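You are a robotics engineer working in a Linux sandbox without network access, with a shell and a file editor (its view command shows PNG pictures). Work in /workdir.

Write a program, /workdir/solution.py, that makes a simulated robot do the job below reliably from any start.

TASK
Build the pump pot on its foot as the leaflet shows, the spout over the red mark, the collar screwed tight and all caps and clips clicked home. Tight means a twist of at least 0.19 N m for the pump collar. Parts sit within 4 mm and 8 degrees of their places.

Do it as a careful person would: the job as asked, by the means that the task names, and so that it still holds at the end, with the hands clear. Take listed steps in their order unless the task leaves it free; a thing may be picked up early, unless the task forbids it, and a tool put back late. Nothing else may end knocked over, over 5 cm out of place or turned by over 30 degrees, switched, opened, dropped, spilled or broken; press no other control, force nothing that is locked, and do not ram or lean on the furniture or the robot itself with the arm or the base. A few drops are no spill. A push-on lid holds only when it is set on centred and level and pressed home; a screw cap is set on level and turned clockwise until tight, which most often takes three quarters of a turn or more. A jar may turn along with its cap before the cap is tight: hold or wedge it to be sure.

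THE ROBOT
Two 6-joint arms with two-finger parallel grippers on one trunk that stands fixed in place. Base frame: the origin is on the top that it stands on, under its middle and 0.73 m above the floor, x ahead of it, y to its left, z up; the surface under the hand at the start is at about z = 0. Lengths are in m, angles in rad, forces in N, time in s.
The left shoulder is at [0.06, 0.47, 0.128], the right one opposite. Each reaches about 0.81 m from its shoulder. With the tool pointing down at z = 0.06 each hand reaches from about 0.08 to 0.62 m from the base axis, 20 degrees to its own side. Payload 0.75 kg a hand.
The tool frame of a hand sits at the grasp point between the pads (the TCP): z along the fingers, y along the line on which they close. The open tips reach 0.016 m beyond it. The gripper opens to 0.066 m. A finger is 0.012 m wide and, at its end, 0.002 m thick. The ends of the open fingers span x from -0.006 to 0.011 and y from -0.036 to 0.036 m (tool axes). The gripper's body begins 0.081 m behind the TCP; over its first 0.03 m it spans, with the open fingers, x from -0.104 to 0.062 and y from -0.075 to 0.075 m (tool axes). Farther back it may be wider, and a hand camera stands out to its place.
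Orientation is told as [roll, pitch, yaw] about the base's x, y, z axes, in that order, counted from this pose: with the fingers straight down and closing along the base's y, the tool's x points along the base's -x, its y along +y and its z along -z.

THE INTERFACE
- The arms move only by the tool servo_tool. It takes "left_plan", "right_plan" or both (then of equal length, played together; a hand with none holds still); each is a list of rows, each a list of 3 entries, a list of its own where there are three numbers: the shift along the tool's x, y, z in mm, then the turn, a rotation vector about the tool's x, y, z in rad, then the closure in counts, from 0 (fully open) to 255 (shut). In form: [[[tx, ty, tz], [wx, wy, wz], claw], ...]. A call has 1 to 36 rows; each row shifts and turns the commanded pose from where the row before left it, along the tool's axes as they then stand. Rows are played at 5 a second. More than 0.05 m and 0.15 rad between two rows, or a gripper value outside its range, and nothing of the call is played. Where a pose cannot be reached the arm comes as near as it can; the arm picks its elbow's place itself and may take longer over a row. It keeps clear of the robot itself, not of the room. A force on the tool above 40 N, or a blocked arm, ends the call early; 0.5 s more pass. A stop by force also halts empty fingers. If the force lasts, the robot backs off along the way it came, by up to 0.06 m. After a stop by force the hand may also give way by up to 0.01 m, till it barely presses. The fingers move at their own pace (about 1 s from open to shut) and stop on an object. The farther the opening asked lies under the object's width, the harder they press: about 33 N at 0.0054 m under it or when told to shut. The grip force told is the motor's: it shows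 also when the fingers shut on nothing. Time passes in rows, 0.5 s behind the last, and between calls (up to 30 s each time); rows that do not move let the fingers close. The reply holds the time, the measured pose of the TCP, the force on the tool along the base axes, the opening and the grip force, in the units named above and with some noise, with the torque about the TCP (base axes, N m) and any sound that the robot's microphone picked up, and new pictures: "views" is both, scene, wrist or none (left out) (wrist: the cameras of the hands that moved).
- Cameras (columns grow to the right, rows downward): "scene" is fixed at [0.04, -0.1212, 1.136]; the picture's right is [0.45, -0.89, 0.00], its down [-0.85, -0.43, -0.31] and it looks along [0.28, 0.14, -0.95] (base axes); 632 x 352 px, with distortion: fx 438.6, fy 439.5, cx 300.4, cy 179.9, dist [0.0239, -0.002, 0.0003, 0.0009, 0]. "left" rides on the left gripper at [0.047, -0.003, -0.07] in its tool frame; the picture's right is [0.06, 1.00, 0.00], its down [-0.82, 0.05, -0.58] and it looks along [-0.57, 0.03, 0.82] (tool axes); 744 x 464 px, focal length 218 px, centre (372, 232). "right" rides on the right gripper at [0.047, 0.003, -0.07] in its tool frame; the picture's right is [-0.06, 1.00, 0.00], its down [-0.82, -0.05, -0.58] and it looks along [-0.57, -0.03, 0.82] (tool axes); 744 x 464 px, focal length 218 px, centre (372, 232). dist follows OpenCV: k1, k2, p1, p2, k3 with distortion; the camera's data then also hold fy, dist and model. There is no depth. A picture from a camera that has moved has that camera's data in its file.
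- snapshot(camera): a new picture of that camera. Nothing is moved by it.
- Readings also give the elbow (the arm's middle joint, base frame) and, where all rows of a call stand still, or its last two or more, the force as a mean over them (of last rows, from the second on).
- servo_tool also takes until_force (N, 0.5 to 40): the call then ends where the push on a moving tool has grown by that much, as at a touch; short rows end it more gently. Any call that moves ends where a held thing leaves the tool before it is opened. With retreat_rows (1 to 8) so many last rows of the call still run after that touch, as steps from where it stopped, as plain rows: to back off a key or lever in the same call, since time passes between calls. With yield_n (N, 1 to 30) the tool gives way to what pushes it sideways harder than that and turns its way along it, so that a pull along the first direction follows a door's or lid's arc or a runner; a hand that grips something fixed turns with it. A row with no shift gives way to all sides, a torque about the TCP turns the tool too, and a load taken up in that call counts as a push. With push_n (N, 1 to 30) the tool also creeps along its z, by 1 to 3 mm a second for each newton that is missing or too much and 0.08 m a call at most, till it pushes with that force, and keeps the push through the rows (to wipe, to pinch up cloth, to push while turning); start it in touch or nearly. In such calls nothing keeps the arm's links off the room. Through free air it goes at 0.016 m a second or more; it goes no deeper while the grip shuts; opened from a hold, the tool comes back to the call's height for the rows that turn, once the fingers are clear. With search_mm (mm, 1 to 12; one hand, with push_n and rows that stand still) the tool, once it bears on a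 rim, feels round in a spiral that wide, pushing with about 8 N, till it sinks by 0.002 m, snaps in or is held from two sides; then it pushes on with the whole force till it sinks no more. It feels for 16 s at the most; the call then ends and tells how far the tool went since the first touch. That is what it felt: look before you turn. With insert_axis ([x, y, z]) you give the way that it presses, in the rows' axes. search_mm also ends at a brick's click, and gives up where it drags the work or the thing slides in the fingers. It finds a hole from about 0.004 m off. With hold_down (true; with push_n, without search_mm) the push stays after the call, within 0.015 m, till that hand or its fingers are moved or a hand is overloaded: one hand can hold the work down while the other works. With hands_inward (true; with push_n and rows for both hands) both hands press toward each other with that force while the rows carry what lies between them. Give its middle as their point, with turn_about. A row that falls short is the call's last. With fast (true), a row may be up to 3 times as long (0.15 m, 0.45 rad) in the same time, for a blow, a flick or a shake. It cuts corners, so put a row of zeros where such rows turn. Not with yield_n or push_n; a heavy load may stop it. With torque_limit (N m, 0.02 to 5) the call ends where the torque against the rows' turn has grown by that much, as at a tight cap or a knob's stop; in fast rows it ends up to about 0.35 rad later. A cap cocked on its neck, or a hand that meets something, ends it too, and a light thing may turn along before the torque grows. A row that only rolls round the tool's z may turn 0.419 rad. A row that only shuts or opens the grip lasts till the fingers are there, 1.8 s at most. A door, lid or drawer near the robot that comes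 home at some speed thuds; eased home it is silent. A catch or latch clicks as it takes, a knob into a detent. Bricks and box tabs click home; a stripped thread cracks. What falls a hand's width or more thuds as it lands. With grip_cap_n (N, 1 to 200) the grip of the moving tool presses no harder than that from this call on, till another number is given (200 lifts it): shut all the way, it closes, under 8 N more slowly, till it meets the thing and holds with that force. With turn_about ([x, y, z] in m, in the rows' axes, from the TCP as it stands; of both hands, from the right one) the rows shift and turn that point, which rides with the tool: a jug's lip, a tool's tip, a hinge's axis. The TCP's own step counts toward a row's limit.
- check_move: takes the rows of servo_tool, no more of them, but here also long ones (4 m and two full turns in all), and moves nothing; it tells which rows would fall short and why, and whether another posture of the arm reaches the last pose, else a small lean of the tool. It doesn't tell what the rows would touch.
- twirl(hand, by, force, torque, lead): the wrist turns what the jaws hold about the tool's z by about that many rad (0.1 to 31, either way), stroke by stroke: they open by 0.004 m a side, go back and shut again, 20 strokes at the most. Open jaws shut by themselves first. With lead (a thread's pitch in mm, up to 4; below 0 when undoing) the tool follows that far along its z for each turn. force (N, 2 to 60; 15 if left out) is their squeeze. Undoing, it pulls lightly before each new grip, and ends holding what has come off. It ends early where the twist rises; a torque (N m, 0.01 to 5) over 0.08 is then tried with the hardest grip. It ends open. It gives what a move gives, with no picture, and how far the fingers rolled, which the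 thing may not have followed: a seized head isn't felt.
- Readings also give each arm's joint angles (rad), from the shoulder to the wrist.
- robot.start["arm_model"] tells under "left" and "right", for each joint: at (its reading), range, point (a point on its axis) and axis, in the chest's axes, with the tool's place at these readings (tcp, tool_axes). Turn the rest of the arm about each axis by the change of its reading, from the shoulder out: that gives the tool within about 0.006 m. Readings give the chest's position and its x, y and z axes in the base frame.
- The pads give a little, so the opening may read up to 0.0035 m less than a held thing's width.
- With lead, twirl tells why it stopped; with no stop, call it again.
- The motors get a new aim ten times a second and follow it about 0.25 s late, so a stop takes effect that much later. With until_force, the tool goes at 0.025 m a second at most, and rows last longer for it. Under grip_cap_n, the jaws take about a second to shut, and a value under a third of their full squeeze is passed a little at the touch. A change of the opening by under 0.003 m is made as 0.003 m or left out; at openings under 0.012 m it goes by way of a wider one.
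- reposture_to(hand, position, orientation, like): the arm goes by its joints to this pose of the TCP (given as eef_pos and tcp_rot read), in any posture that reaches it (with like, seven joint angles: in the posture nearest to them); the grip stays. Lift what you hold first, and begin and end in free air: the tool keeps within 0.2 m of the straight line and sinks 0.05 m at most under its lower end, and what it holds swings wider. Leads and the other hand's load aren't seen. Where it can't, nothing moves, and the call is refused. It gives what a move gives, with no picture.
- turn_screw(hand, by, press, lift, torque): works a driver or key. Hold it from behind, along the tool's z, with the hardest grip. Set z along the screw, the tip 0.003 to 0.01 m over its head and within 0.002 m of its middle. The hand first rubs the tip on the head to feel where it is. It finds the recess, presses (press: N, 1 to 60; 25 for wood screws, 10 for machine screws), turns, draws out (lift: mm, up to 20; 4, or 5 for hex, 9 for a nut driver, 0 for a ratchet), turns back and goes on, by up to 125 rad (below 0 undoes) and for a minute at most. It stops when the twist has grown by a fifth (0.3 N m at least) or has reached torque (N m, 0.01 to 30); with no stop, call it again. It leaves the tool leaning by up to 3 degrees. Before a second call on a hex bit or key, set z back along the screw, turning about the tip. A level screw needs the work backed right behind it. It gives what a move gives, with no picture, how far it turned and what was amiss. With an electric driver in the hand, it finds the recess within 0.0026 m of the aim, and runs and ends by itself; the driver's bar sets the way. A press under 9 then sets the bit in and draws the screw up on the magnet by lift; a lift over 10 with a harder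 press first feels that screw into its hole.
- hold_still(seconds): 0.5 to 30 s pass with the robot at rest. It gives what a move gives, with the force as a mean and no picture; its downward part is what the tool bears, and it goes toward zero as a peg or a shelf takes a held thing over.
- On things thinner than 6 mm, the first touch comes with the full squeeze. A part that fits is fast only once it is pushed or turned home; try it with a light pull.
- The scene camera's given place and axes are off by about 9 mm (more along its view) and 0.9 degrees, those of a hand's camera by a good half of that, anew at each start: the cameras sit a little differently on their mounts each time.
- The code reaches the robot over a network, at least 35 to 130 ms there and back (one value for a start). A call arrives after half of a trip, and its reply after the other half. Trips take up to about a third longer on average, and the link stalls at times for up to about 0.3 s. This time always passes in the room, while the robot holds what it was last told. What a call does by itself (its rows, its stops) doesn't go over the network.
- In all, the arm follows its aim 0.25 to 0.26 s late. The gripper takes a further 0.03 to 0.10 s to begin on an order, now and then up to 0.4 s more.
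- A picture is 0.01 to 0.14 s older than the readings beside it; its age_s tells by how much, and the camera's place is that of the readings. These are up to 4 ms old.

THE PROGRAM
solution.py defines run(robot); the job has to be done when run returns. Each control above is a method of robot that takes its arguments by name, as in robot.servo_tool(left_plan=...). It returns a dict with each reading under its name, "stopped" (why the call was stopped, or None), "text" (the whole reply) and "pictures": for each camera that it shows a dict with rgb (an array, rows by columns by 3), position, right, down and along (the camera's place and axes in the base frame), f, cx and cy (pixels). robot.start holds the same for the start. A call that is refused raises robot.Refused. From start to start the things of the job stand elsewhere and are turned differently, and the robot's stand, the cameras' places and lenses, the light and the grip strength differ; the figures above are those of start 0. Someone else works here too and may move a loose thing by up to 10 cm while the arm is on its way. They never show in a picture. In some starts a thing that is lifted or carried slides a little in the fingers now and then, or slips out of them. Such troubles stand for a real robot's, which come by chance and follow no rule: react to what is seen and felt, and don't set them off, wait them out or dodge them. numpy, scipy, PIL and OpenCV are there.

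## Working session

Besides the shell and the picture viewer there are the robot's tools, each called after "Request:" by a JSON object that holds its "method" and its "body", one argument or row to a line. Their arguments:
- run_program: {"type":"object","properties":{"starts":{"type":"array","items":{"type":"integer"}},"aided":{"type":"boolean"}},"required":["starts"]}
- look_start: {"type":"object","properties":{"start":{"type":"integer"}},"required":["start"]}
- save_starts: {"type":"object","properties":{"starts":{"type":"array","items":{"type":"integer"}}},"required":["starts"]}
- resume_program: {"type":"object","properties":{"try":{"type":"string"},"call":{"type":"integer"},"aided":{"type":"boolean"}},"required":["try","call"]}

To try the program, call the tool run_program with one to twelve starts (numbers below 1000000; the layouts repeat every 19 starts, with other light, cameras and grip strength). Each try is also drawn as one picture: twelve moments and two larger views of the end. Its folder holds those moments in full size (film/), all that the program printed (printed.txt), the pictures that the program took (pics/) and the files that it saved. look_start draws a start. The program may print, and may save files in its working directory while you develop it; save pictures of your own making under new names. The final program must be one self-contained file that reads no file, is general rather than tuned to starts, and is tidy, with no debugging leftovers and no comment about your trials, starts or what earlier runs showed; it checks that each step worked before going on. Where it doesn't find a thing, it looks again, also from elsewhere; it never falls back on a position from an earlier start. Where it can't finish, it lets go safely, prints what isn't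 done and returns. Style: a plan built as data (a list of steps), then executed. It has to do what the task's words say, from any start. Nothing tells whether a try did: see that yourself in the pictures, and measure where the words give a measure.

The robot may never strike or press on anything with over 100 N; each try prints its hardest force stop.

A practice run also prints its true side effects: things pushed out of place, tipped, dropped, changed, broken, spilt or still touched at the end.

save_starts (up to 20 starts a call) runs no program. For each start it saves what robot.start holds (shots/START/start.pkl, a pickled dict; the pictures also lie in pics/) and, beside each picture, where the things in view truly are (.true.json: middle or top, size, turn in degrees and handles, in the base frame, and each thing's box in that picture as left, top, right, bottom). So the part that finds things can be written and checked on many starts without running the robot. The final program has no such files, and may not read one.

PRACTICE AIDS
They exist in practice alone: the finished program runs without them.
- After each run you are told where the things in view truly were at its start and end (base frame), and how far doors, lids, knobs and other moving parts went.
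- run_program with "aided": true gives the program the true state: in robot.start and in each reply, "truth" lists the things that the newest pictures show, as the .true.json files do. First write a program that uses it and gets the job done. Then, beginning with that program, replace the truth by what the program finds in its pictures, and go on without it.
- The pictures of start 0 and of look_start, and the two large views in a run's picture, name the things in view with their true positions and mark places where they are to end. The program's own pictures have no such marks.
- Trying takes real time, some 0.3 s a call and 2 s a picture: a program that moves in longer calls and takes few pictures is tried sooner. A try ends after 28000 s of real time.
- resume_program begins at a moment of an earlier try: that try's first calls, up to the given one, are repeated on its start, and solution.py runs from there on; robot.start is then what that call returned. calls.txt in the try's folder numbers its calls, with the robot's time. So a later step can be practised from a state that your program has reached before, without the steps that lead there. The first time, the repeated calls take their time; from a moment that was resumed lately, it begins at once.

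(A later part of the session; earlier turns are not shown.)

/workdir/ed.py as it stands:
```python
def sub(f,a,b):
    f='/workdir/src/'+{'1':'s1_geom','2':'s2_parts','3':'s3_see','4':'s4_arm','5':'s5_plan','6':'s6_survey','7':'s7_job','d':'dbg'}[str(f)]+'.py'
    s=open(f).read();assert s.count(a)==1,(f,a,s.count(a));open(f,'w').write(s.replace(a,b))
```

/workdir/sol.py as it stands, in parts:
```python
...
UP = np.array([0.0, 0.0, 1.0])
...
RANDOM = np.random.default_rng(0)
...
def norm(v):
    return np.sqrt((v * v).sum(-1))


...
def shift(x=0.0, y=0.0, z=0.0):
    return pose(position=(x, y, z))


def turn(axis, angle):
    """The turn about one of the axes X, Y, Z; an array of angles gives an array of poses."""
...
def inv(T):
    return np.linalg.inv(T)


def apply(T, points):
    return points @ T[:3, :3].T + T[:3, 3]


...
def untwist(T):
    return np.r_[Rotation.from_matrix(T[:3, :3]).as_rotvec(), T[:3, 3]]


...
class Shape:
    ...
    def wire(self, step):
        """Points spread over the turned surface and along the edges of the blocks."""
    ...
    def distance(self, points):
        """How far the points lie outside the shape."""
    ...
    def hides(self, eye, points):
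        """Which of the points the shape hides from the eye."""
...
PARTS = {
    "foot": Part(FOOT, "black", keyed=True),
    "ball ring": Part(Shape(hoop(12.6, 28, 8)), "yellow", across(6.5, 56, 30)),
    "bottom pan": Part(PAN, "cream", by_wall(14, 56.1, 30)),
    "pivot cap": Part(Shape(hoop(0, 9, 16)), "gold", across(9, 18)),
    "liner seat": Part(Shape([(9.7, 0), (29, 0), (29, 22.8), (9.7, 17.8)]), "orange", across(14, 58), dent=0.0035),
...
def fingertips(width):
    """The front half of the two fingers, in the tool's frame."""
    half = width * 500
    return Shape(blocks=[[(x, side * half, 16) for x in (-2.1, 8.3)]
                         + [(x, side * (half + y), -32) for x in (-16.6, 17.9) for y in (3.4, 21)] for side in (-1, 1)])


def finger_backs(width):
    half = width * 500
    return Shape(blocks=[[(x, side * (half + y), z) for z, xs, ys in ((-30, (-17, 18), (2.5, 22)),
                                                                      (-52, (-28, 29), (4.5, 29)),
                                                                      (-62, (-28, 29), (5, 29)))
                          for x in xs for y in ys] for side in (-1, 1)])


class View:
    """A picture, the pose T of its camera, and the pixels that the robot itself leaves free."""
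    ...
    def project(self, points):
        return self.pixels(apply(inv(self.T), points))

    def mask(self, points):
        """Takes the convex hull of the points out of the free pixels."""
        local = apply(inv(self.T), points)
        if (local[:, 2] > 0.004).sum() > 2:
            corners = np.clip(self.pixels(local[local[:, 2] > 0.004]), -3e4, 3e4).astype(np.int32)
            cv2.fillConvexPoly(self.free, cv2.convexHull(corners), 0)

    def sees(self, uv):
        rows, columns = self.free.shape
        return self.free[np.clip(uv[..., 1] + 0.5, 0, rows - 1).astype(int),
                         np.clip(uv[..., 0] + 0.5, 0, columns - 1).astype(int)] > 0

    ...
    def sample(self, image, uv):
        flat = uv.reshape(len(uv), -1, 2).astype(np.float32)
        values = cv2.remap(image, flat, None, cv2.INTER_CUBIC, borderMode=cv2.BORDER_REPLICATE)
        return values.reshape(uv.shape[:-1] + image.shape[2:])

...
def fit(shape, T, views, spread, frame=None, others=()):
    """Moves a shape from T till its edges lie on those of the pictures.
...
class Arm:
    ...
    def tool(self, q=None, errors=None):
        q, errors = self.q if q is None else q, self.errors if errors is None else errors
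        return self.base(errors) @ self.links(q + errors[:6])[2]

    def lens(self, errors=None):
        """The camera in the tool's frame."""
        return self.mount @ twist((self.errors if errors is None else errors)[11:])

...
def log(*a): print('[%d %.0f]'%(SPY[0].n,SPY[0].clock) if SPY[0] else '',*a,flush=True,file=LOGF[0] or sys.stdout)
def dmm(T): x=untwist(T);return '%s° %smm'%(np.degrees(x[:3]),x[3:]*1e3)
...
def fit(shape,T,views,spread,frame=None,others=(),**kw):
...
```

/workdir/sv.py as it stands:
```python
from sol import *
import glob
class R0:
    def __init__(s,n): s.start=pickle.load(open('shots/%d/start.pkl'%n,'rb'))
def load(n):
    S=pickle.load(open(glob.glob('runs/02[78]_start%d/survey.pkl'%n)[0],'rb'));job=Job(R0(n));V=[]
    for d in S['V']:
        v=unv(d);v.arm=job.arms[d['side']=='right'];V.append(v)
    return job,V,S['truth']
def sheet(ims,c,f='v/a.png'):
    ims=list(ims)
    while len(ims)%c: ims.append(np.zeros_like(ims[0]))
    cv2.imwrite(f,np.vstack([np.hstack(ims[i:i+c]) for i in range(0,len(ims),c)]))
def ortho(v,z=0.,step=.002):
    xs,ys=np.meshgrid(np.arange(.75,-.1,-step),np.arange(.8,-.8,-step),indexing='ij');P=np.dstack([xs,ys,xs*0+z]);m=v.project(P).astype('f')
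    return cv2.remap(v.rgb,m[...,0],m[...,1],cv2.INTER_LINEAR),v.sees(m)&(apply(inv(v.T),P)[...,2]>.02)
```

View /workdir/v/a.png

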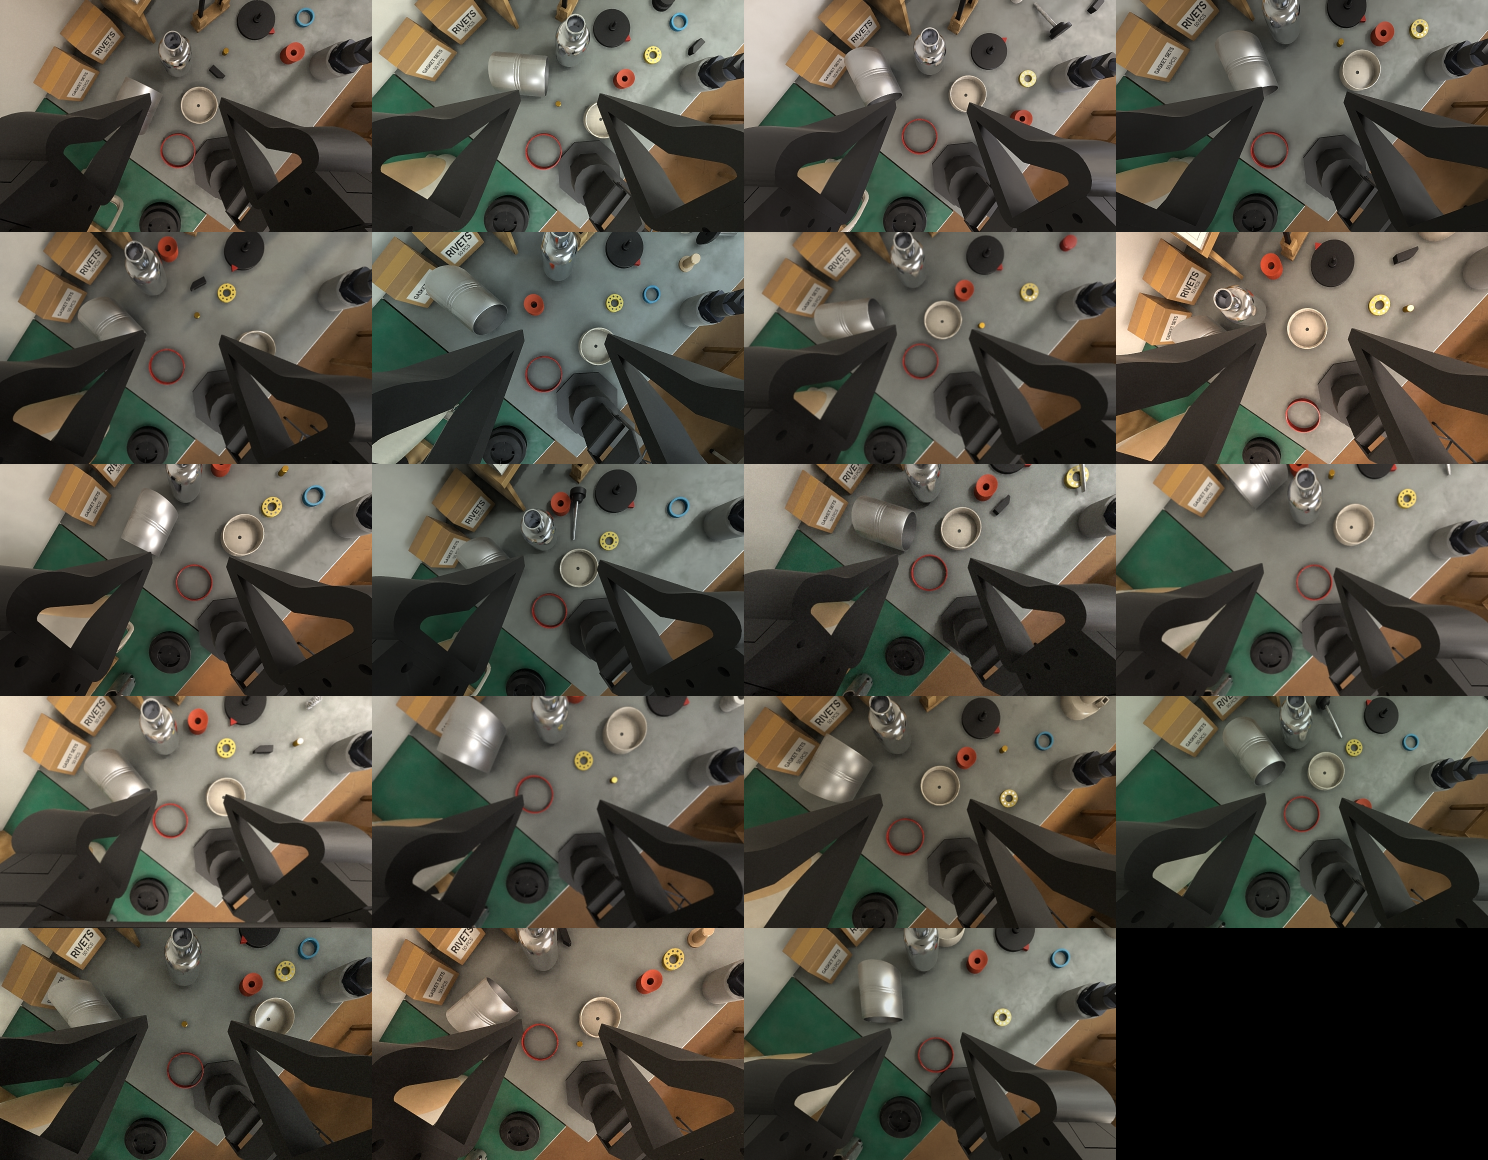

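```bash
cd /workdir && cat > src/s6_survey.py <<'E'


# ---------------------------------------------------------------- finding things, and calibrating by them

CELL, CORNER, CELLS = 0.005, np.array([-0.05, -0.72]), (170, 289)      # the grid on the table that is searched
COLOURS = {     # against the table's: the logarithms of red to green, blue to green and brightness; their spreads
    "yellow": ((0.12, -0.65, 0.3), (0.1, 0.3, 0.4)),
    "gold": ((0.33, -1.1, -0.3), (0.12, 0.45, 0.5)),
    "orange": ((0.85, -0.3, -0.2), (0.2, 0.15, 0.35)),
    "red": ((1.1, 0.0, -0.6), (0.35, 0.15, 0.5)),
    "blue": ((-0.75, 0.35, -0.1), (0.3, 0.2, 0.5)),
    "black": ((0, 0.08, -1.0), (0.15, 0.15, 0.35)),
    "cream": ((0.06, -0.05, 0.35), (0.05, 0.06, 0.3)),
    "white": ((0.0, 0.05, 0.55), (0.05, 0.06, 0.25)),
    "tan": ((0.25, -0.35, 0.1), (0.1, 0.15, 0.4)),
    "metal": ((0.03, 0.09, 0.1), (0.05, 0.05, 0.7)),
}
ARM_ERRORS = np.r_[np.full(6, 0.03), np.full(2, 0.006), np.full(3, 0.004), np.full(3, 0.01), np.full(3, 0.005)]


def shades(rgb, table):
    red, green, blue = np.moveaxis(np.log((rgb + np.float32(10)) / (table + 10).astype(np.float32)), -1, 0)
    return np.stack([red - green, blue - green, (red + green + blue) / 3], -1)


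def likeness(rgb, table, colour):
    middle, spread = np.array(COLOURS[colour], np.float32)
    return 1 / (1 + ((((shades(rgb, table) - middle) / spread) ** 2).sum(-1) / 4) ** 3)


def table_colour(views):
    spots = np.c_[RANDOM.uniform((0.1, -0.35), (0.5, 0.35), (2000, 2)), np.zeros(2000)]
    pixels = [view.project(spots) for view in views]
    return np.median(np.vstack([view.sample(view.rgb, uv)[view.sees(uv)] for view, uv in zip(views, pixels)]), 0)


def probes(shape, count=40):
    """Points on a shape, and points just off it."""
    on = shape.wire(shape.radius / 10)
    on = on[RANDOM.permutation(len(on))[:count]]
    off = RANDOM.uniform(shape.low - 0.015, shape.high + 0.015, (3000, 3))
    return on, off[abs(shape.distance(off) - 0.011) < 0.004]


def score_map(view, image, on, off):
    """For a thing at each cell of the grid: by how much the image is brighter on it than off it, and how much shows."""
    camera = np.array([[view.f, 0, view.centre[0]], [0, view.f, view.centre[1]], [0, 0, 1]]) @ inv(view.T)[:3]
    both = np.dstack([image * view.free, view.free]).astype(np.float32)
    means = []
    for points in (on, off):
        total = np.zeros(CELLS + (2,), np.float32)
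        for x, y, z in points:
            grid = np.array([[0, CELL, CORNER[0] + x], [CELL, 0, CORNER[1] + y], [0, 0, z], [0, 0, 1]])
            total += cv2.warpPerspective(both, camera @ grid, CELLS[::-1], flags=cv2.WARP_INVERSE_MAP)
        means.append((total[..., 0] / (total[..., 1] + 1), total[..., 1] / len(points)))
    ahead = (np.dstack(np.indices(CELLS)) * CELL + CORNER - view.T[:2, 3]) @ view.T[:2, 2] > view.T[2, 3] * view.T[2, 2]
    return means[0][0] - means[1][0], ahead * (means[0][1] * means[1][1]) ** 2


def peak(scores):
    return np.array(np.unravel_index(scores.argmax(), scores.shape)) * CELL + CORNER


def calibrate(arms, sightings, blur):
    """Finds the errors of the arms, and the places of things, that explain where the things show in the pictures.

    A sighting is (view, name, point, pixel); the point of a fingertip, which has no name, is in the tool's frame.
    """
    names = sorted({name for _, name, _, _ in sightings if name})
    groups = []
    for arm in arms:
        own = [(view.q, names.index(name) if name else -1, point, (pixel - view.centre) / view.f)
               for view, name, point, pixel in sightings if view.arm is arm]
        groups.append([np.array(column) for column in zip(*own)])

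    def misses(x):
        moves = np.pad(x[34:].reshape(-1, 2), ((0, 1), (0, 1)))
        found = []
        for arm, errors, (qs, which, points, rays) in zip(arms, x[:34].reshape(2, 17), groups):
            cameras = np.where((which < 0)[:, None, None], np.eye(4), arm.tool(qs, errors)) @ arm.lens(errors)
            local = ((points + moves[which] - cameras[:, :3, 3])[:, None] @ cameras[:, :3, :3])[:, 0]
            miss = (local[:, :2] / local[:, 2:] - rays) / (blur / np.maximum(local[:, 2:], 0.15))
            found.append((miss / (1 + (miss ** 2).sum(1, keepdims=True) / 4) ** 0.4).ravel())
        return np.concatenate(found + [x[:34] / np.tile(ARM_ERRORS, 2)])

    x = least_squares(misses, np.r_[arms[0].errors, arms[1].errors, np.zeros(2 * len(names))], x_scale=0.01,
                      max_nfev=30).x
    arms[0].errors, arms[1].errors = x[:34].reshape(2, 17)
    return dict(zip(names, x[34:].reshape(-1, 2))), misses(x)[:-34].reshape(-1, 2)
E
python - <<'E'
from ed import sub
sub(1,"from scipy.spatial import ConvexHull","from scipy.optimize import least_squares\nfrom scipy.spatial import ConvexHull")
E
cat src/s[0-9]*.py src/dbg.py > sol.py
cat >> sv.py <<'E'
def place(job,v):
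    arm=v.arm;v.tool=arm.tool(v.q);v.T=v.tool@arm.lens();v.free[4:-4,4:-4]=1
    v.own=[(fingertips(v.width+.001),v.tool)]
    for c in finger_backs(v.width).blocks+v.own[0][0].blocks: v.mask(apply(v.tool,c))
def fingers(job,V):
    out=[]
    for a in job.arms:
        W=[]
        for v in V:
            if v.arm is a:
                w=View.__new__(View);w.__dict__.update(v.__dict__);w.T=a.lens();w.own=[];w.free=v.free*0;w.free[4:-4,4:-4]=1;W.append(w)
        r=fit(fingertips(W[0].width),np.eye(4),W[:6],[.015]*3+[.005]*3,a.lens())
        tips=np.array([(.003,s*W[0].width/2,.016) for s in(-1,1)]+[(0,s*(W[0].width/2+.012),-.03) for s in(-1,1)])
        out+=[(W[0],None,p,W[0].project(apply(r.T,p))) for p in tips]
        print(a.side,'fingers %.2f'%r.match,dmm(inv(a.lens())@inv(r.T)@a.lens()))
        a.errors[11:]=untwist(inv(a.mount)@inv(r.T)@a.lens())
    return out
E
cat > t.py <<'E'
from sv import *
for n in map(int,sys.argv[1:]):
    t0=time.time();job,V,tr=load(n);F=fingers(job,V)
    for v in V: place(job,v)
    for a in job.arms: a.table=table_colour([v for v in V if v.arm is a])
    S=list(F);at={}
    for name in ['ball ring','liner seat','neck seal','trim band','press cap','foot','bottom pan']:
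        P=PARTS[name];on,off=probes(P.shape);off=off[off[:,2]>0][:30]
        M=[score_map(v,likeness(v.rgb,v.arm.table,P.colour),on,off) for v in V]
        K=cv2.getStructuringElement(cv2.MORPH_ELLIPSE,(13,13))
        tot=sum(cv2.dilate((s*w).astype('f'),K) for s,w in M)/(sum(cv2.dilate(w.astype('f'),K) for s,w in M)+2);tot=cv2.GaussianBlur(tot,(0,0),2);p=peak(tot)
        near=norm(np.dstack(np.indices(CELLS))*CELL+CORNER-p)<.05;k=0
        for v,(s,w) in zip(V,M):
            m=cv2.GaussianBlur(s*w*near,(0,0),.7)
            if m.max()>.6*tot.max(): S.append((v,name,np.r_[p,0]+P.shape.middle*UP,v.project(np.r_[peak(m),0]+P.shape.middle*UP)));k+=1
        at[name]=p;print(name,'%.2f'%tot.max(),k,p*1e3,np.array(tr[name]['centre'][:2])*1e3 if name in tr else '')
    for b in(.01,.003): mv,res=calibrate(job.arms,S,b)
    print('res',np.median(norm(res))*3,(norm(res)>2).sum(),len(res),time.time()-t0)
    print({k:(at[k]+mv[k]-tr[k]['centre'][:2])*1e3 for k in mv if k in tr})
    for a in job.arms: print(np.degrees(a.errors[:8]),a.errors[8:11]*1e3,np.degrees(a.errors[11:14]),a.errors[14:]*1e3)
E
python t.py 1 2
```

```text
left fingers 0.57 [ 0.3 -0.3  0.9]° [-1.1  3.7  3.7]mm
right fingers 0.55 [ 0.3  0.1 -0. ]° [ 0.  -4.5 -8.3]mm
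ball ring 0.29 10 [155.  65.] [159.  42.]
liner seat 0.30 7 [185. 190.] [180. 169.]
neck seal 0.35 10 [155. -75.] [166. -97.]
trim band 0.28 4 [225. 525.] [220. 516.]
press cap 0.42 9 [ 495. -415.] 
foot 0.30 11 [320.  70.] [312.  67.]
bottom pan 0.21 7 [140. 335.] [146. 313.]
res 2.3196811046014076 9 66 6.343523740768433
{'ball ring': array([ 0.5, -1.8]), 'bottom pan': array([-20.8,  30.6]), 'foot': array([ 5.7, -4.4]), 'liner seat': array([-4.7, -0.2]), 'neck seal': array([-0.5,  1.3]), 'trim band': array([ 1.6, -3.3])}
[-0.3  0.1  0.2  2.1 -0.7  1.5 -0.  -0. ] [ 0.6 -0.1 -0.4] [0.5 0.2 0.2] [-2.   3.8  3.6]
[ 1.5  0.3  0.9 -2.5 -2.3  0.3  0.1  0.1] [-0.6  0.1 -0.1] [-0.3 -0.2 -0.1] [ 0.5 -5.1 -7.7]
left fingers 0.54 [ 0.6 -0.6 -0.1]° [-0.8 -2.3 -4.7]mm
right fingers 0.48 [ 0.   0.3 -0.4]° [-4.6  2.  11. ]mm
ball ring 0.29 7 [ 90. 100.] [96. 85.]
liner seat 0.33 7 [ 25. 210.] [ 32. 206.]
neck seal 0.39 8 [ 460. -245.] [ 463. -248.]
trim band 0.35 4 [255. 480.] [254. 464.]
press cap 0.39 8 [ 430. -420.] 
foot 0.25 11 [285. 105.] [253.  91.]
bottom pan 0.18 6 [215. 270.] [222. 259.]
res 2.248204169870363 11 59 6.250664949417114
{'ball ring': array([ 0.2, -4.2]), 'bottom pan': array([-8.5, -4.3]), 'foot': array([32.4,  0.5]), 'liner seat': array([-4.5, -1.1]), 'neck seal': array([-2.9, -4.3]), 'trim band': array([ 5. , -1.1])}
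[-1.  -0.1  0.2  3.2 -0.5 -1.1  0.1 -0.1] [ 0.5  1.  -2.2] [ 0.6 -0.4 -0.2] [-1.3 -2.3 -4.3]
[ 0.5 -0.4  0.9 -1.5 -0.9  0.  -0.1  0.1] [-0.5 -1.  -2.8] [-0.1  0.4  0.1] [-4.6  1.6 10.7]
```

```bash
cd /workdir && cat > t.py <<'E'
from sv import *
np.set_printoptions(precision=1,suppress=True,linewidth=200)
UPR=['ball ring','liner seat','neck seal','trim band','press cap','foot','bottom pan','pivot cap','glass liner','shoulder','bellows','push plate','collar']
for n in map(int,sys.argv[1:]):
    t0=time.time();job,V,tr=load(n);F=fingers(job,V)
    for v in V: place(job,v)
    for a in job.arms: a.table=table_colour([v for v in V if v.arm is a])
    S=list(F);at={}
    for name in ['ball ring','liner seat','neck seal','trim band','press cap']:
        P=PARTS[name];on,off=probes(P.shape);off=off[off[:,2]>0][:30]
        M=[score_map(v,likeness(v.rgb,v.arm.table,P.colour),on,off) for v in V]
        K=cv2.getStructuringElement(cv2.MORPH_ELLIPSE,(13,13))
        tot=sum(cv2.dilate((s*w).astype('f'),K) for s,w in M)/(sum(cv2.dilate(w.astype('f'),K) for s,w in M)+2);tot=cv2.GaussianBlur(tot,(0,0),2);p=peak(tot)
        near=norm(np.dstack(np.indices(CELLS))*CELL+CORNER-p)<.05;k=0
        for v,(s,w) in zip(V,M):
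            m=cv2.GaussianBlur(s*w*near,(0,0),.7)
            if m.max()>.6*tot.max(): S.append((v,name,np.r_[p,0]+P.shape.middle*UP,v.project(np.r_[peak(m),0]+P.shape.middle*UP)));k+=1
        at[name]=p
    for b in(.01,.003): mv,res=calibrate(job.arms,S,b)
    e={k:(at[k]+mv[k]-tr[k]['centre'][:2])*1e3 for k in mv if k in tr};print(n,e)
    pc=at['press cap']+mv['press cap']
    at={k:shift(*tr[k]['centre'][:2])@turn(Z,np.radians(tr[k]['yaw'])) for k in UPR if k in tr};at['foot']=at['foot']@shift(0,.006);at['press cap']=shift(*pc)
    for sp,b in((.006,.002),(.002,.0005)):
        for v in V: place(job,v)
        S=list(F)
        for name,T in at.items():
            sh=PARTS[name].shape;mid=sh.middle*UP
            for v in V:
                if v.sees(v.project(apply(T,mid))) and norm(v.T[:3,3]-T[:3,3])<.55:
                    r=fit(sh,T,[v],[1e-4,1e-4,1e-4,sp,sp,sp/3],None,[(PARTS[k].shape,a) for k,a in at.items() if k!=name])
                    if r.match>.4 and r.count>15: S.append((v,name,apply(T,mid),v.project(apply(r.T,mid))))
        mv,res=calibrate(job.arms,S,b)
        for k in mv: at[k]=shift(*mv[k])@at[k]
    print('res',np.median(norm(res))*.5,(norm(res)>2).sum(),len(res),time.time()-t0)
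    print(np.array([apply(at[k],PARTS[k].shape.middle)[:2]-tr[k]['centre'][:2] for k in at if k in tr]).T*1e3)
    for a in job.arms: print(np.degrees(a.errors[:8]),a.errors[8:11]*1e3,np.degrees(a.errors[11:14]),a.errors[14:]*1e3)
    pickle.dump((at,[a.errors for a in job.arms],[a.table for a in job.arms]),open('v/cal%d.pkl'%n,'wb'))
E
export OMP_NUM_THREADS=1; (python t.py 0 1 2 3 4 5 6 7 8 9 > o1.txt &  python t.py 10 11 12 13 14 15 16 17 18 > o2.txt; wait); grep -v fingers o1.txt | cut -c1-190 | head -36; grep -h "^res" o1.txt o2.txt
```

```text
0 {'ball ring': array([-0.5, -2.6]), 'liner seat': array([-1.1, -1. ]), 'neck seal': array([ 0.5, -6.5]), 'trim band': array([-0.7, -3.6])}
res 0.257630502018225 1 105 8.957562446594238
[[-2.7 -0.9 -0.3 -4.3 -0.5 -3.1 -1.4 -2.1  0.5  0.1 -0.1  1.4]
 [-1.8 -1.  -1.8 -1.  -0.7 -1.1  0.   0.5 -1.3 -0.9 -1.5 -1.4]]
[-1.1  0.5  0.2  2.4  0.9 -3.7  0.1 -0.7] [0.8 0.  0.9] [ 0.  -0.2 -0.1] [ 0.   2.4 -8.6]
[ 1.3  0.   0.2 -3.  -1.5  1.9 -0.3 -0. ] [-0.8 -0.   1.2] [0.5 0.1 0.1] [4.4 3.5 1.1]
1 {'ball ring': array([-0.7, -1.5]), 'liner seat': array([-7.5, -3.3]), 'neck seal': array([0.3, 0.2]), 'trim band': array([ 0.4, -1.7])}
res 0.28594215729548744 0 107 9.811238288879395
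[[ 3.8  3.2  4.2  1.4  3.8  3.   2.2  3.7  5.6  5.   4.7  4.3]
 [-1.5 -1.5 -1.3 -1.7 -0.7 -1.7 -0.8 -0.1 -1.6 -0.8 -1.5 -1.6]]
[-0.9  0.5  0.1  2.2 -0.6  1.9 -0.1 -0.6] [ 0.7  0.1 -0.1] [ 0.3 -0.1  0.8] [-1.5  3.7  3.9]
[ 1.1  0.1 -0.6 -2.7 -1.3 -0.3 -0.2  0.3] [-0.7 -0.1  0. ] [ 0.1 -0.2 -0. ] [ 0.6 -4.9 -8.4]
2 {'ball ring': array([-0.2, -6.5]), 'liner seat': array([-0.8, -6.8]), 'neck seal': array([-1.8, -4.3]), 'trim band': array([12.5, -5.1])}
res 0.28695962720187995 0 114 10.39328122138977
[[ 1.9  1.3  1.8  1.2  1.6  0.5  1.1  1.2  1.9  1.2  2.   1.9]
 [-2.1 -1.8 -2.2 -2.  -1.8 -1.8 -2.5 -1.  -2.1 -2.2 -1.7 -2.1]]
[-1.2  0.2 -0.1  3.5  0.  -0.9 -0.  -0.3] [ 0.6  0.4 -0.8] [ 0.4 -0.4 -0.1] [-1.2 -2.7 -4.7]
[ 0.6 -0.  -0.3 -1.8 -0.3  0.1 -0.2  0.1] [-0.6 -0.4 -0.6] [ 0.1  0.5 -0.4] [-4.9  2.  11.1]
3 {'ball ring': array([-6.7, -2.2]), 'liner seat': array([ -1.3, -10.9]), 'neck seal': array([-6.4, -0.7]), 'trim band': array([-4.9, -0.3])}
res 0.3264216349402883 1 118 10.568804502487183
[[-2.9 -3.4 -3.  -6.4 -3.1 -4.9 -4.1 -4.3 -2.9 -2.7 -2.4 -1.9]
 [-1.6 -1.4 -1.  -0.5 -0.6 -0.5 -0.5 -0.3 -1.1 -0.6 -0.7  0.1]]
[-0.7 -0.   0.2  1.7  1.6 -0.1 -0.  -0.2] [ 0.5  0.4 -0.3] [-0.2  0.3  0.3] [-2.3  4.1  7.8]
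[ 0.7  0.3 -0.  -1.5  0.3 -0.9 -0.1 -0.2] [-0.5 -0.4  0.6] [ 0.1 -0.7  0.5] [-0.3  1.5 -1.8]
4 {'ball ring': array([-2.6, -1.5]), 'liner seat': array([-4.2, -1.3]), 'neck seal': array([-2.9, -1.1]), 'press cap': array([-1.8,  0.9]), 'trim band': array([-0.7, -0.4])}
res 0.3095629067544444 0 115 10.727278470993042
[[-1.4 -0.7 -3.7 -0.2 -3.  -1.2 -1.5 -0.2 -0.3 -2.2 -2.9 -3.4 -2.2]
 [-0.7 -1.8 -2.9 -0.8 -1.5 -1.3 -1.  -0.7 -2.1 -1.8 -1.4 -1.9 -1. ]]
[ 0.3  0.4  0.   0.1 -0.1 -2.9  0.  -0.4] [ 0.  -0.3 -0.2] [ 0.6  0.4 -0. ] [ 2.4 -2.1  0.3]
[ 0.3 -0.3  0.  -1.6  0.9 -0.1  0.   0.3] [-0.   0.3 -0.9] [-0.1  0.   0.2] [1.9 7.  3.9]
5 {'ball ring': array([3.9, 1.3]), 'liner seat': array([-2.3,  3.1]), 'neck seal': array([2.3, 1.8]), 'trim band': array([-0.2,  1.8])}
res 0.32376345086495684 0 119 10.938550233840942
[[ 0.3 -0.2  0.   0.2  0.5 -0.3 -0.3  0.3 -0.2  0.8 -0.6  1.6]
 [ 0.4  1.1  0.6  0.8  0.1  0.8  0.6  0.6 -0.2 -0.5  0.5 -0.3]]
[-0.6  0.  -0.2  1.6  0.3  3.6  0.1  0. ] [-0.   1.6 -0.1] [-0.2  0.2  0.2] [-5.7 -4.2  8.6]
[-0.6  0.4 -0.3  2.1  0.2  0.2 -0.  -0.3] [ 0.  -1.6  0.8] [-0.5  0.2  0.2] [-0.5  2.1 -4. ]
res 0.257630502018225 1 105 8.957562446594238
res 0.28594215729548744 0 107 9.811238288879395
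res 0.28695962720187995 0 114 10.39328122138977
res 0.3264216349402883 1 118 10.568804502487183
res 0.3095629067544444 0 115 10.727278470993042
res 0.32376345086495684 0 119 10.938550233840942
res 0.28656314463695604 0 120 10.802556276321411
res 0.30422545546474944 3 104 10.149755477905273
res 0.31932710673530307 1 114 10.209776639938354
res 0.26533650433895295 3 107 9.380944728851318
res 0.3203461862659391 3 111 9.589032411575317
res 0.3564228340082906 1 114 9.74242877960205
res 0.27010806165245743 6 117 10.332154750823975
res 0.2683369358593757 0 121 11.260759353637695
res 0.3120846572838476 4 117 11.15916132926941
res 0.3865331072087749 4 121 11.093217372894287
res 0.2671018326560529 0 105 10.472809553146362
res 0.25600932836277673 1 101 10.012608766555786
res 0.3143166272865036 0 114 10.239738702774048
```

```bash
cd /workdir && cat >> sv.py <<'E'
def loadcal(n):
    job,V,tr=load(n);at,er,tb=pickle.load(open('v/cal%d.pkl'%n,'rb'))
    for a,e,t in zip(job.arms,er,tb): a.errors=e;a.table=t
    for v in V: place(job,v)
    return job,V,tr,at
E
cat > t.py <<'E'
from sv import *
np.set_printoptions(precision=2,suppress=True,linewidth=200)
D={}
for n in range(19):
    job,V,tr,at=loadcal(n)
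    for name,T in at.items():
        sh=PARTS[name].shape;on=sh.wire(sh.radius/6)
        for v in V:
            if norm(v.T[:3,3]-T[:3,3])>.5: continue
            uv=v.project(apply(T,on));ok=v.sees(uv);eye=apply(inv(T),v.T[:3,3])
            if ok.mean()<.9: continue
            for k,a in at.items():
                if k in('glass liner','shoulder') and k!=name: ok&=~PARTS[k].shape.hides(apply(inv(a),v.T[:3,3]),apply(inv(a)@T,on))
            # interior only
            for d in(v.T[:3,0],-v.T[:3,0],v.T[:3,1],-v.T[:3,1]): 
                p=on+T[:3,:3].T@d*.0012;ok&=sh.hides(eye,eye+(p-eye)*1.5)
            if ok.sum()>3: D.setdefault(name,[]).append(shades(v.sample(v.rgb,uv[ok][RANDOM.integers(0,ok.sum(),30)]),v.arm.table))
    for v in V:
        P=np.c_[RANDOM.uniform((.1,-.5),(.55,.5),(60,2)),np.zeros(60)];uv=v.project(P);ok=v.sees(uv)
        if ok.any(): D.setdefault('table',[]).append(shades(v.sample(v.rgb,uv[ok]),v.arm.table))
ims=[]
for k in D:
    d=np.vstack(D[k]);q=np.percentile(d,[10,50,90],axis=0);print('%-12s'%k,q[1],q[0],q[2])
    im=np.full((200,370,3),255,'uint8');d=d[RANDOM.integers(0,len(d),1500)]
    cv2.line(im,(0,60),(370,60),(0,200,0));cv2.line(im,(70,0),(70,200),(0,200,0));cv2.line(im,(300,0),(300,200),(0,200,0))
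    for a,b,l in d: 
        cv2.circle(im,(int(70+a*80),int(60-b*80)),0,(0,0,200));cv2.circle(im,(int(300+l*45),int(60-b*80)),0,(200,0,0))
    cv2.putText(im,k,(3,195),0,.5,(0,0,0));ims.append(im)
sheet(ims,4);pickle.dump({k:np.vstack(d) for k,d in D.items()},open('v/col.pkl','wb'))
E
python t.py | grep -v fingers
```

```text
ball ring    [ 0.09 -0.52  0.28] [ 0.04 -0.72 -0.33] [ 0.12 -0.31  0.47]
liner seat   [ 0.81 -0.26 -0.39] [ 0.68 -0.35 -0.99] [ 0.9  -0.15 -0.11]
neck seal    [-0.57  0.24  0.03] [-0.69  0.22 -0.59] [-0.47  0.27  0.19]
trim band    [ 0.83 -0.05 -0.58] [ 0.61 -0.13 -1.17] [ 1.03  0.01 -0.24]
foot         [ 0.02  0.04 -1.03] [-0.01 -0.01 -1.34] [ 0.06  0.07 -0.58]
bottom pan   [ 0.05 -0.04  0.22] [ 0.03 -0.09 -0.26] [ 0.08 -0.01  0.51]
pivot cap    [ 0.23 -0.83 -0.34] [ 0.13 -1.06 -1.01] [ 0.28 -0.42  0.24]
glass liner  [-0.    0.02 -0.19] [-0.03 -0.02 -0.61] [0.05 0.09 0.32]
shoulder     [ 0.06 -0.05  0.13] [ 0.03 -0.1  -0.47] [ 0.09 -0.01  0.5 ]
bellows      [0.02 0.   0.52] [-0.01 -0.04 -0.27] [0.04 0.04 0.71]
push plate   [ 0.17 -0.2   0.2 ] [ 0.14 -0.24 -0.17] [ 0.2  -0.16  0.43]
collar       [ 0.02  0.03 -1.03] [-0.02 -0.02 -1.38] [ 0.05  0.07 -0.68]
press cap    [ 0.97 -0.08 -0.39] [ 0.69 -0.12 -0.69] [ 1.07 -0.01 -0.18]
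table        [-0.01  0.01 -0.02] [-0.03 -0.04 -0.57] [0.05 0.03 0.21]
```

View /workdir/v/a.png

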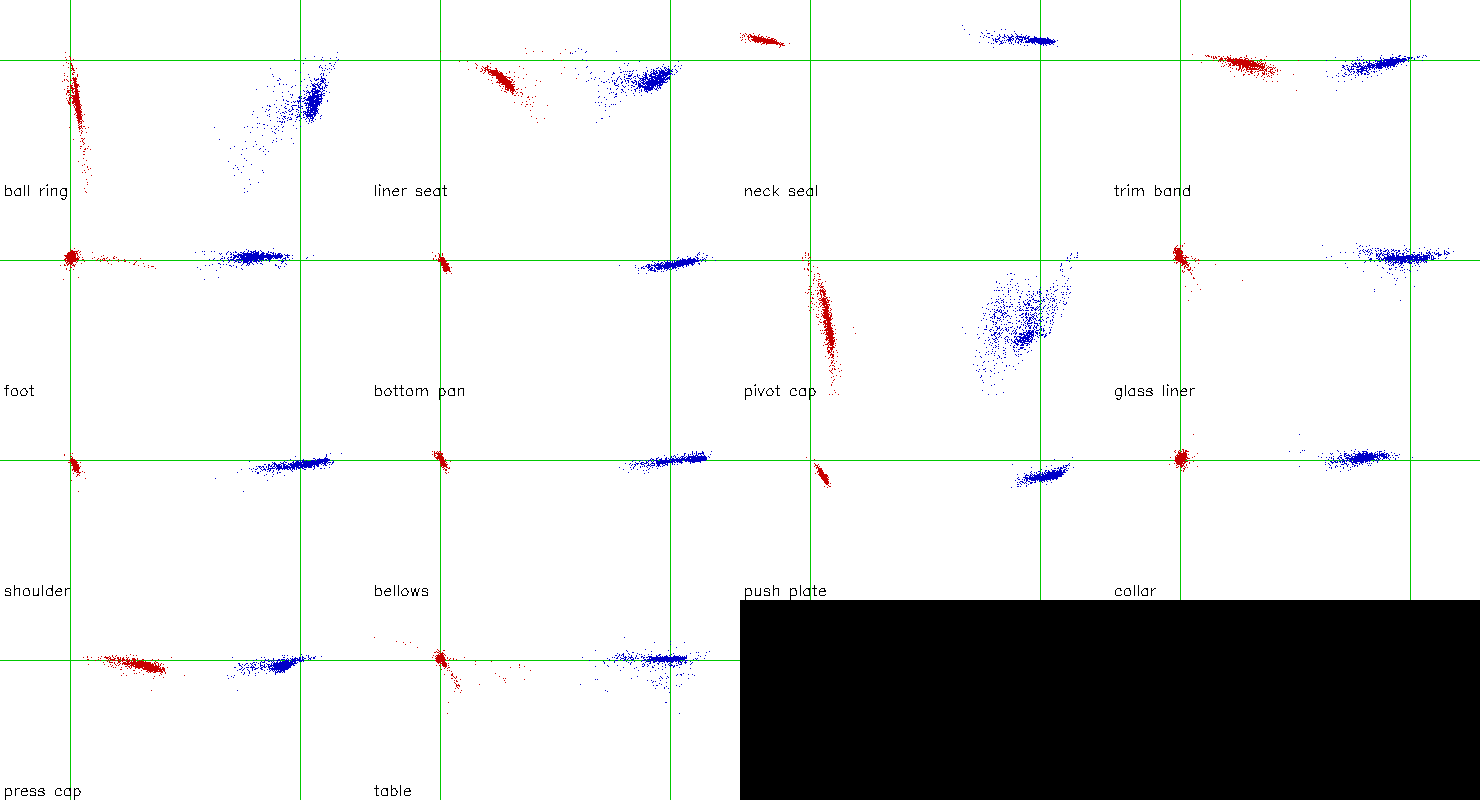

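```bash
cd /workdir && cat > t.py <<'E'
from sv import *
import warnings;warnings.simplefilter('ignore')
ims=[]
for n in (1,7,11,13,9,16):
    job,V,tr,at=loadcal(n);st=[]
    for v in V:
        im,ok=ortho(v,0,.0025);im=im/v.arm.table*120.;im[~ok]=np.nan;st.append(im.astype('f'))
    im=np.ascontiguousarray(np.clip(np.nan_to_num(np.nanmedian(st,0)),0,255).astype('uint8')[...,::-1]);cv2.putText(im,str(n),(5,15),0,.6,(0,0,255),2)
    for y in np.arange(-.7,.8,.1):
        for x in np.arange(0,.75,.1): cv2.circle(im,(int((.8-y)/.0025),int((.75-x)/.0025)),1,(255,0,255),-1)
    ims.append(im)
sheet(ims,2)
E
python t.py
```

```text
(no output)
```

View /workdir/v/a.png

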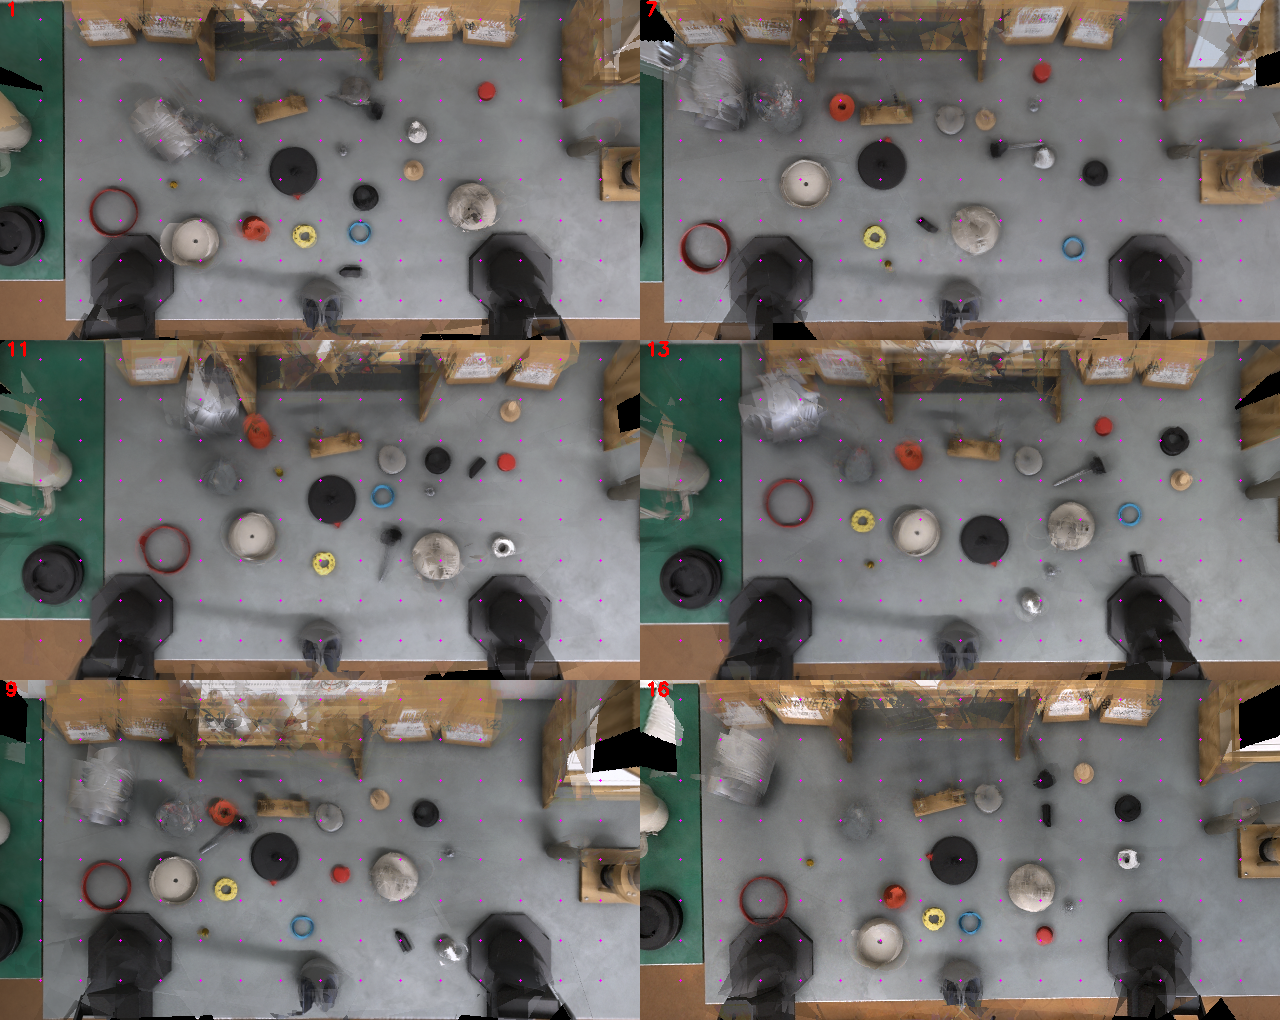

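```bash
cd /workdir && cat > t.py <<'E'
from sv import *
job,V,tr,at=loadcal(1)
sheet([cv2.putText(np.ascontiguousarray(V[k].rgb[...,::-1]),str(k),(5,15),0,.6,(0,0,255),2) for k in (2,3,7,12,17,13)],2)
E
python t.py
```

```text
(no output)
```

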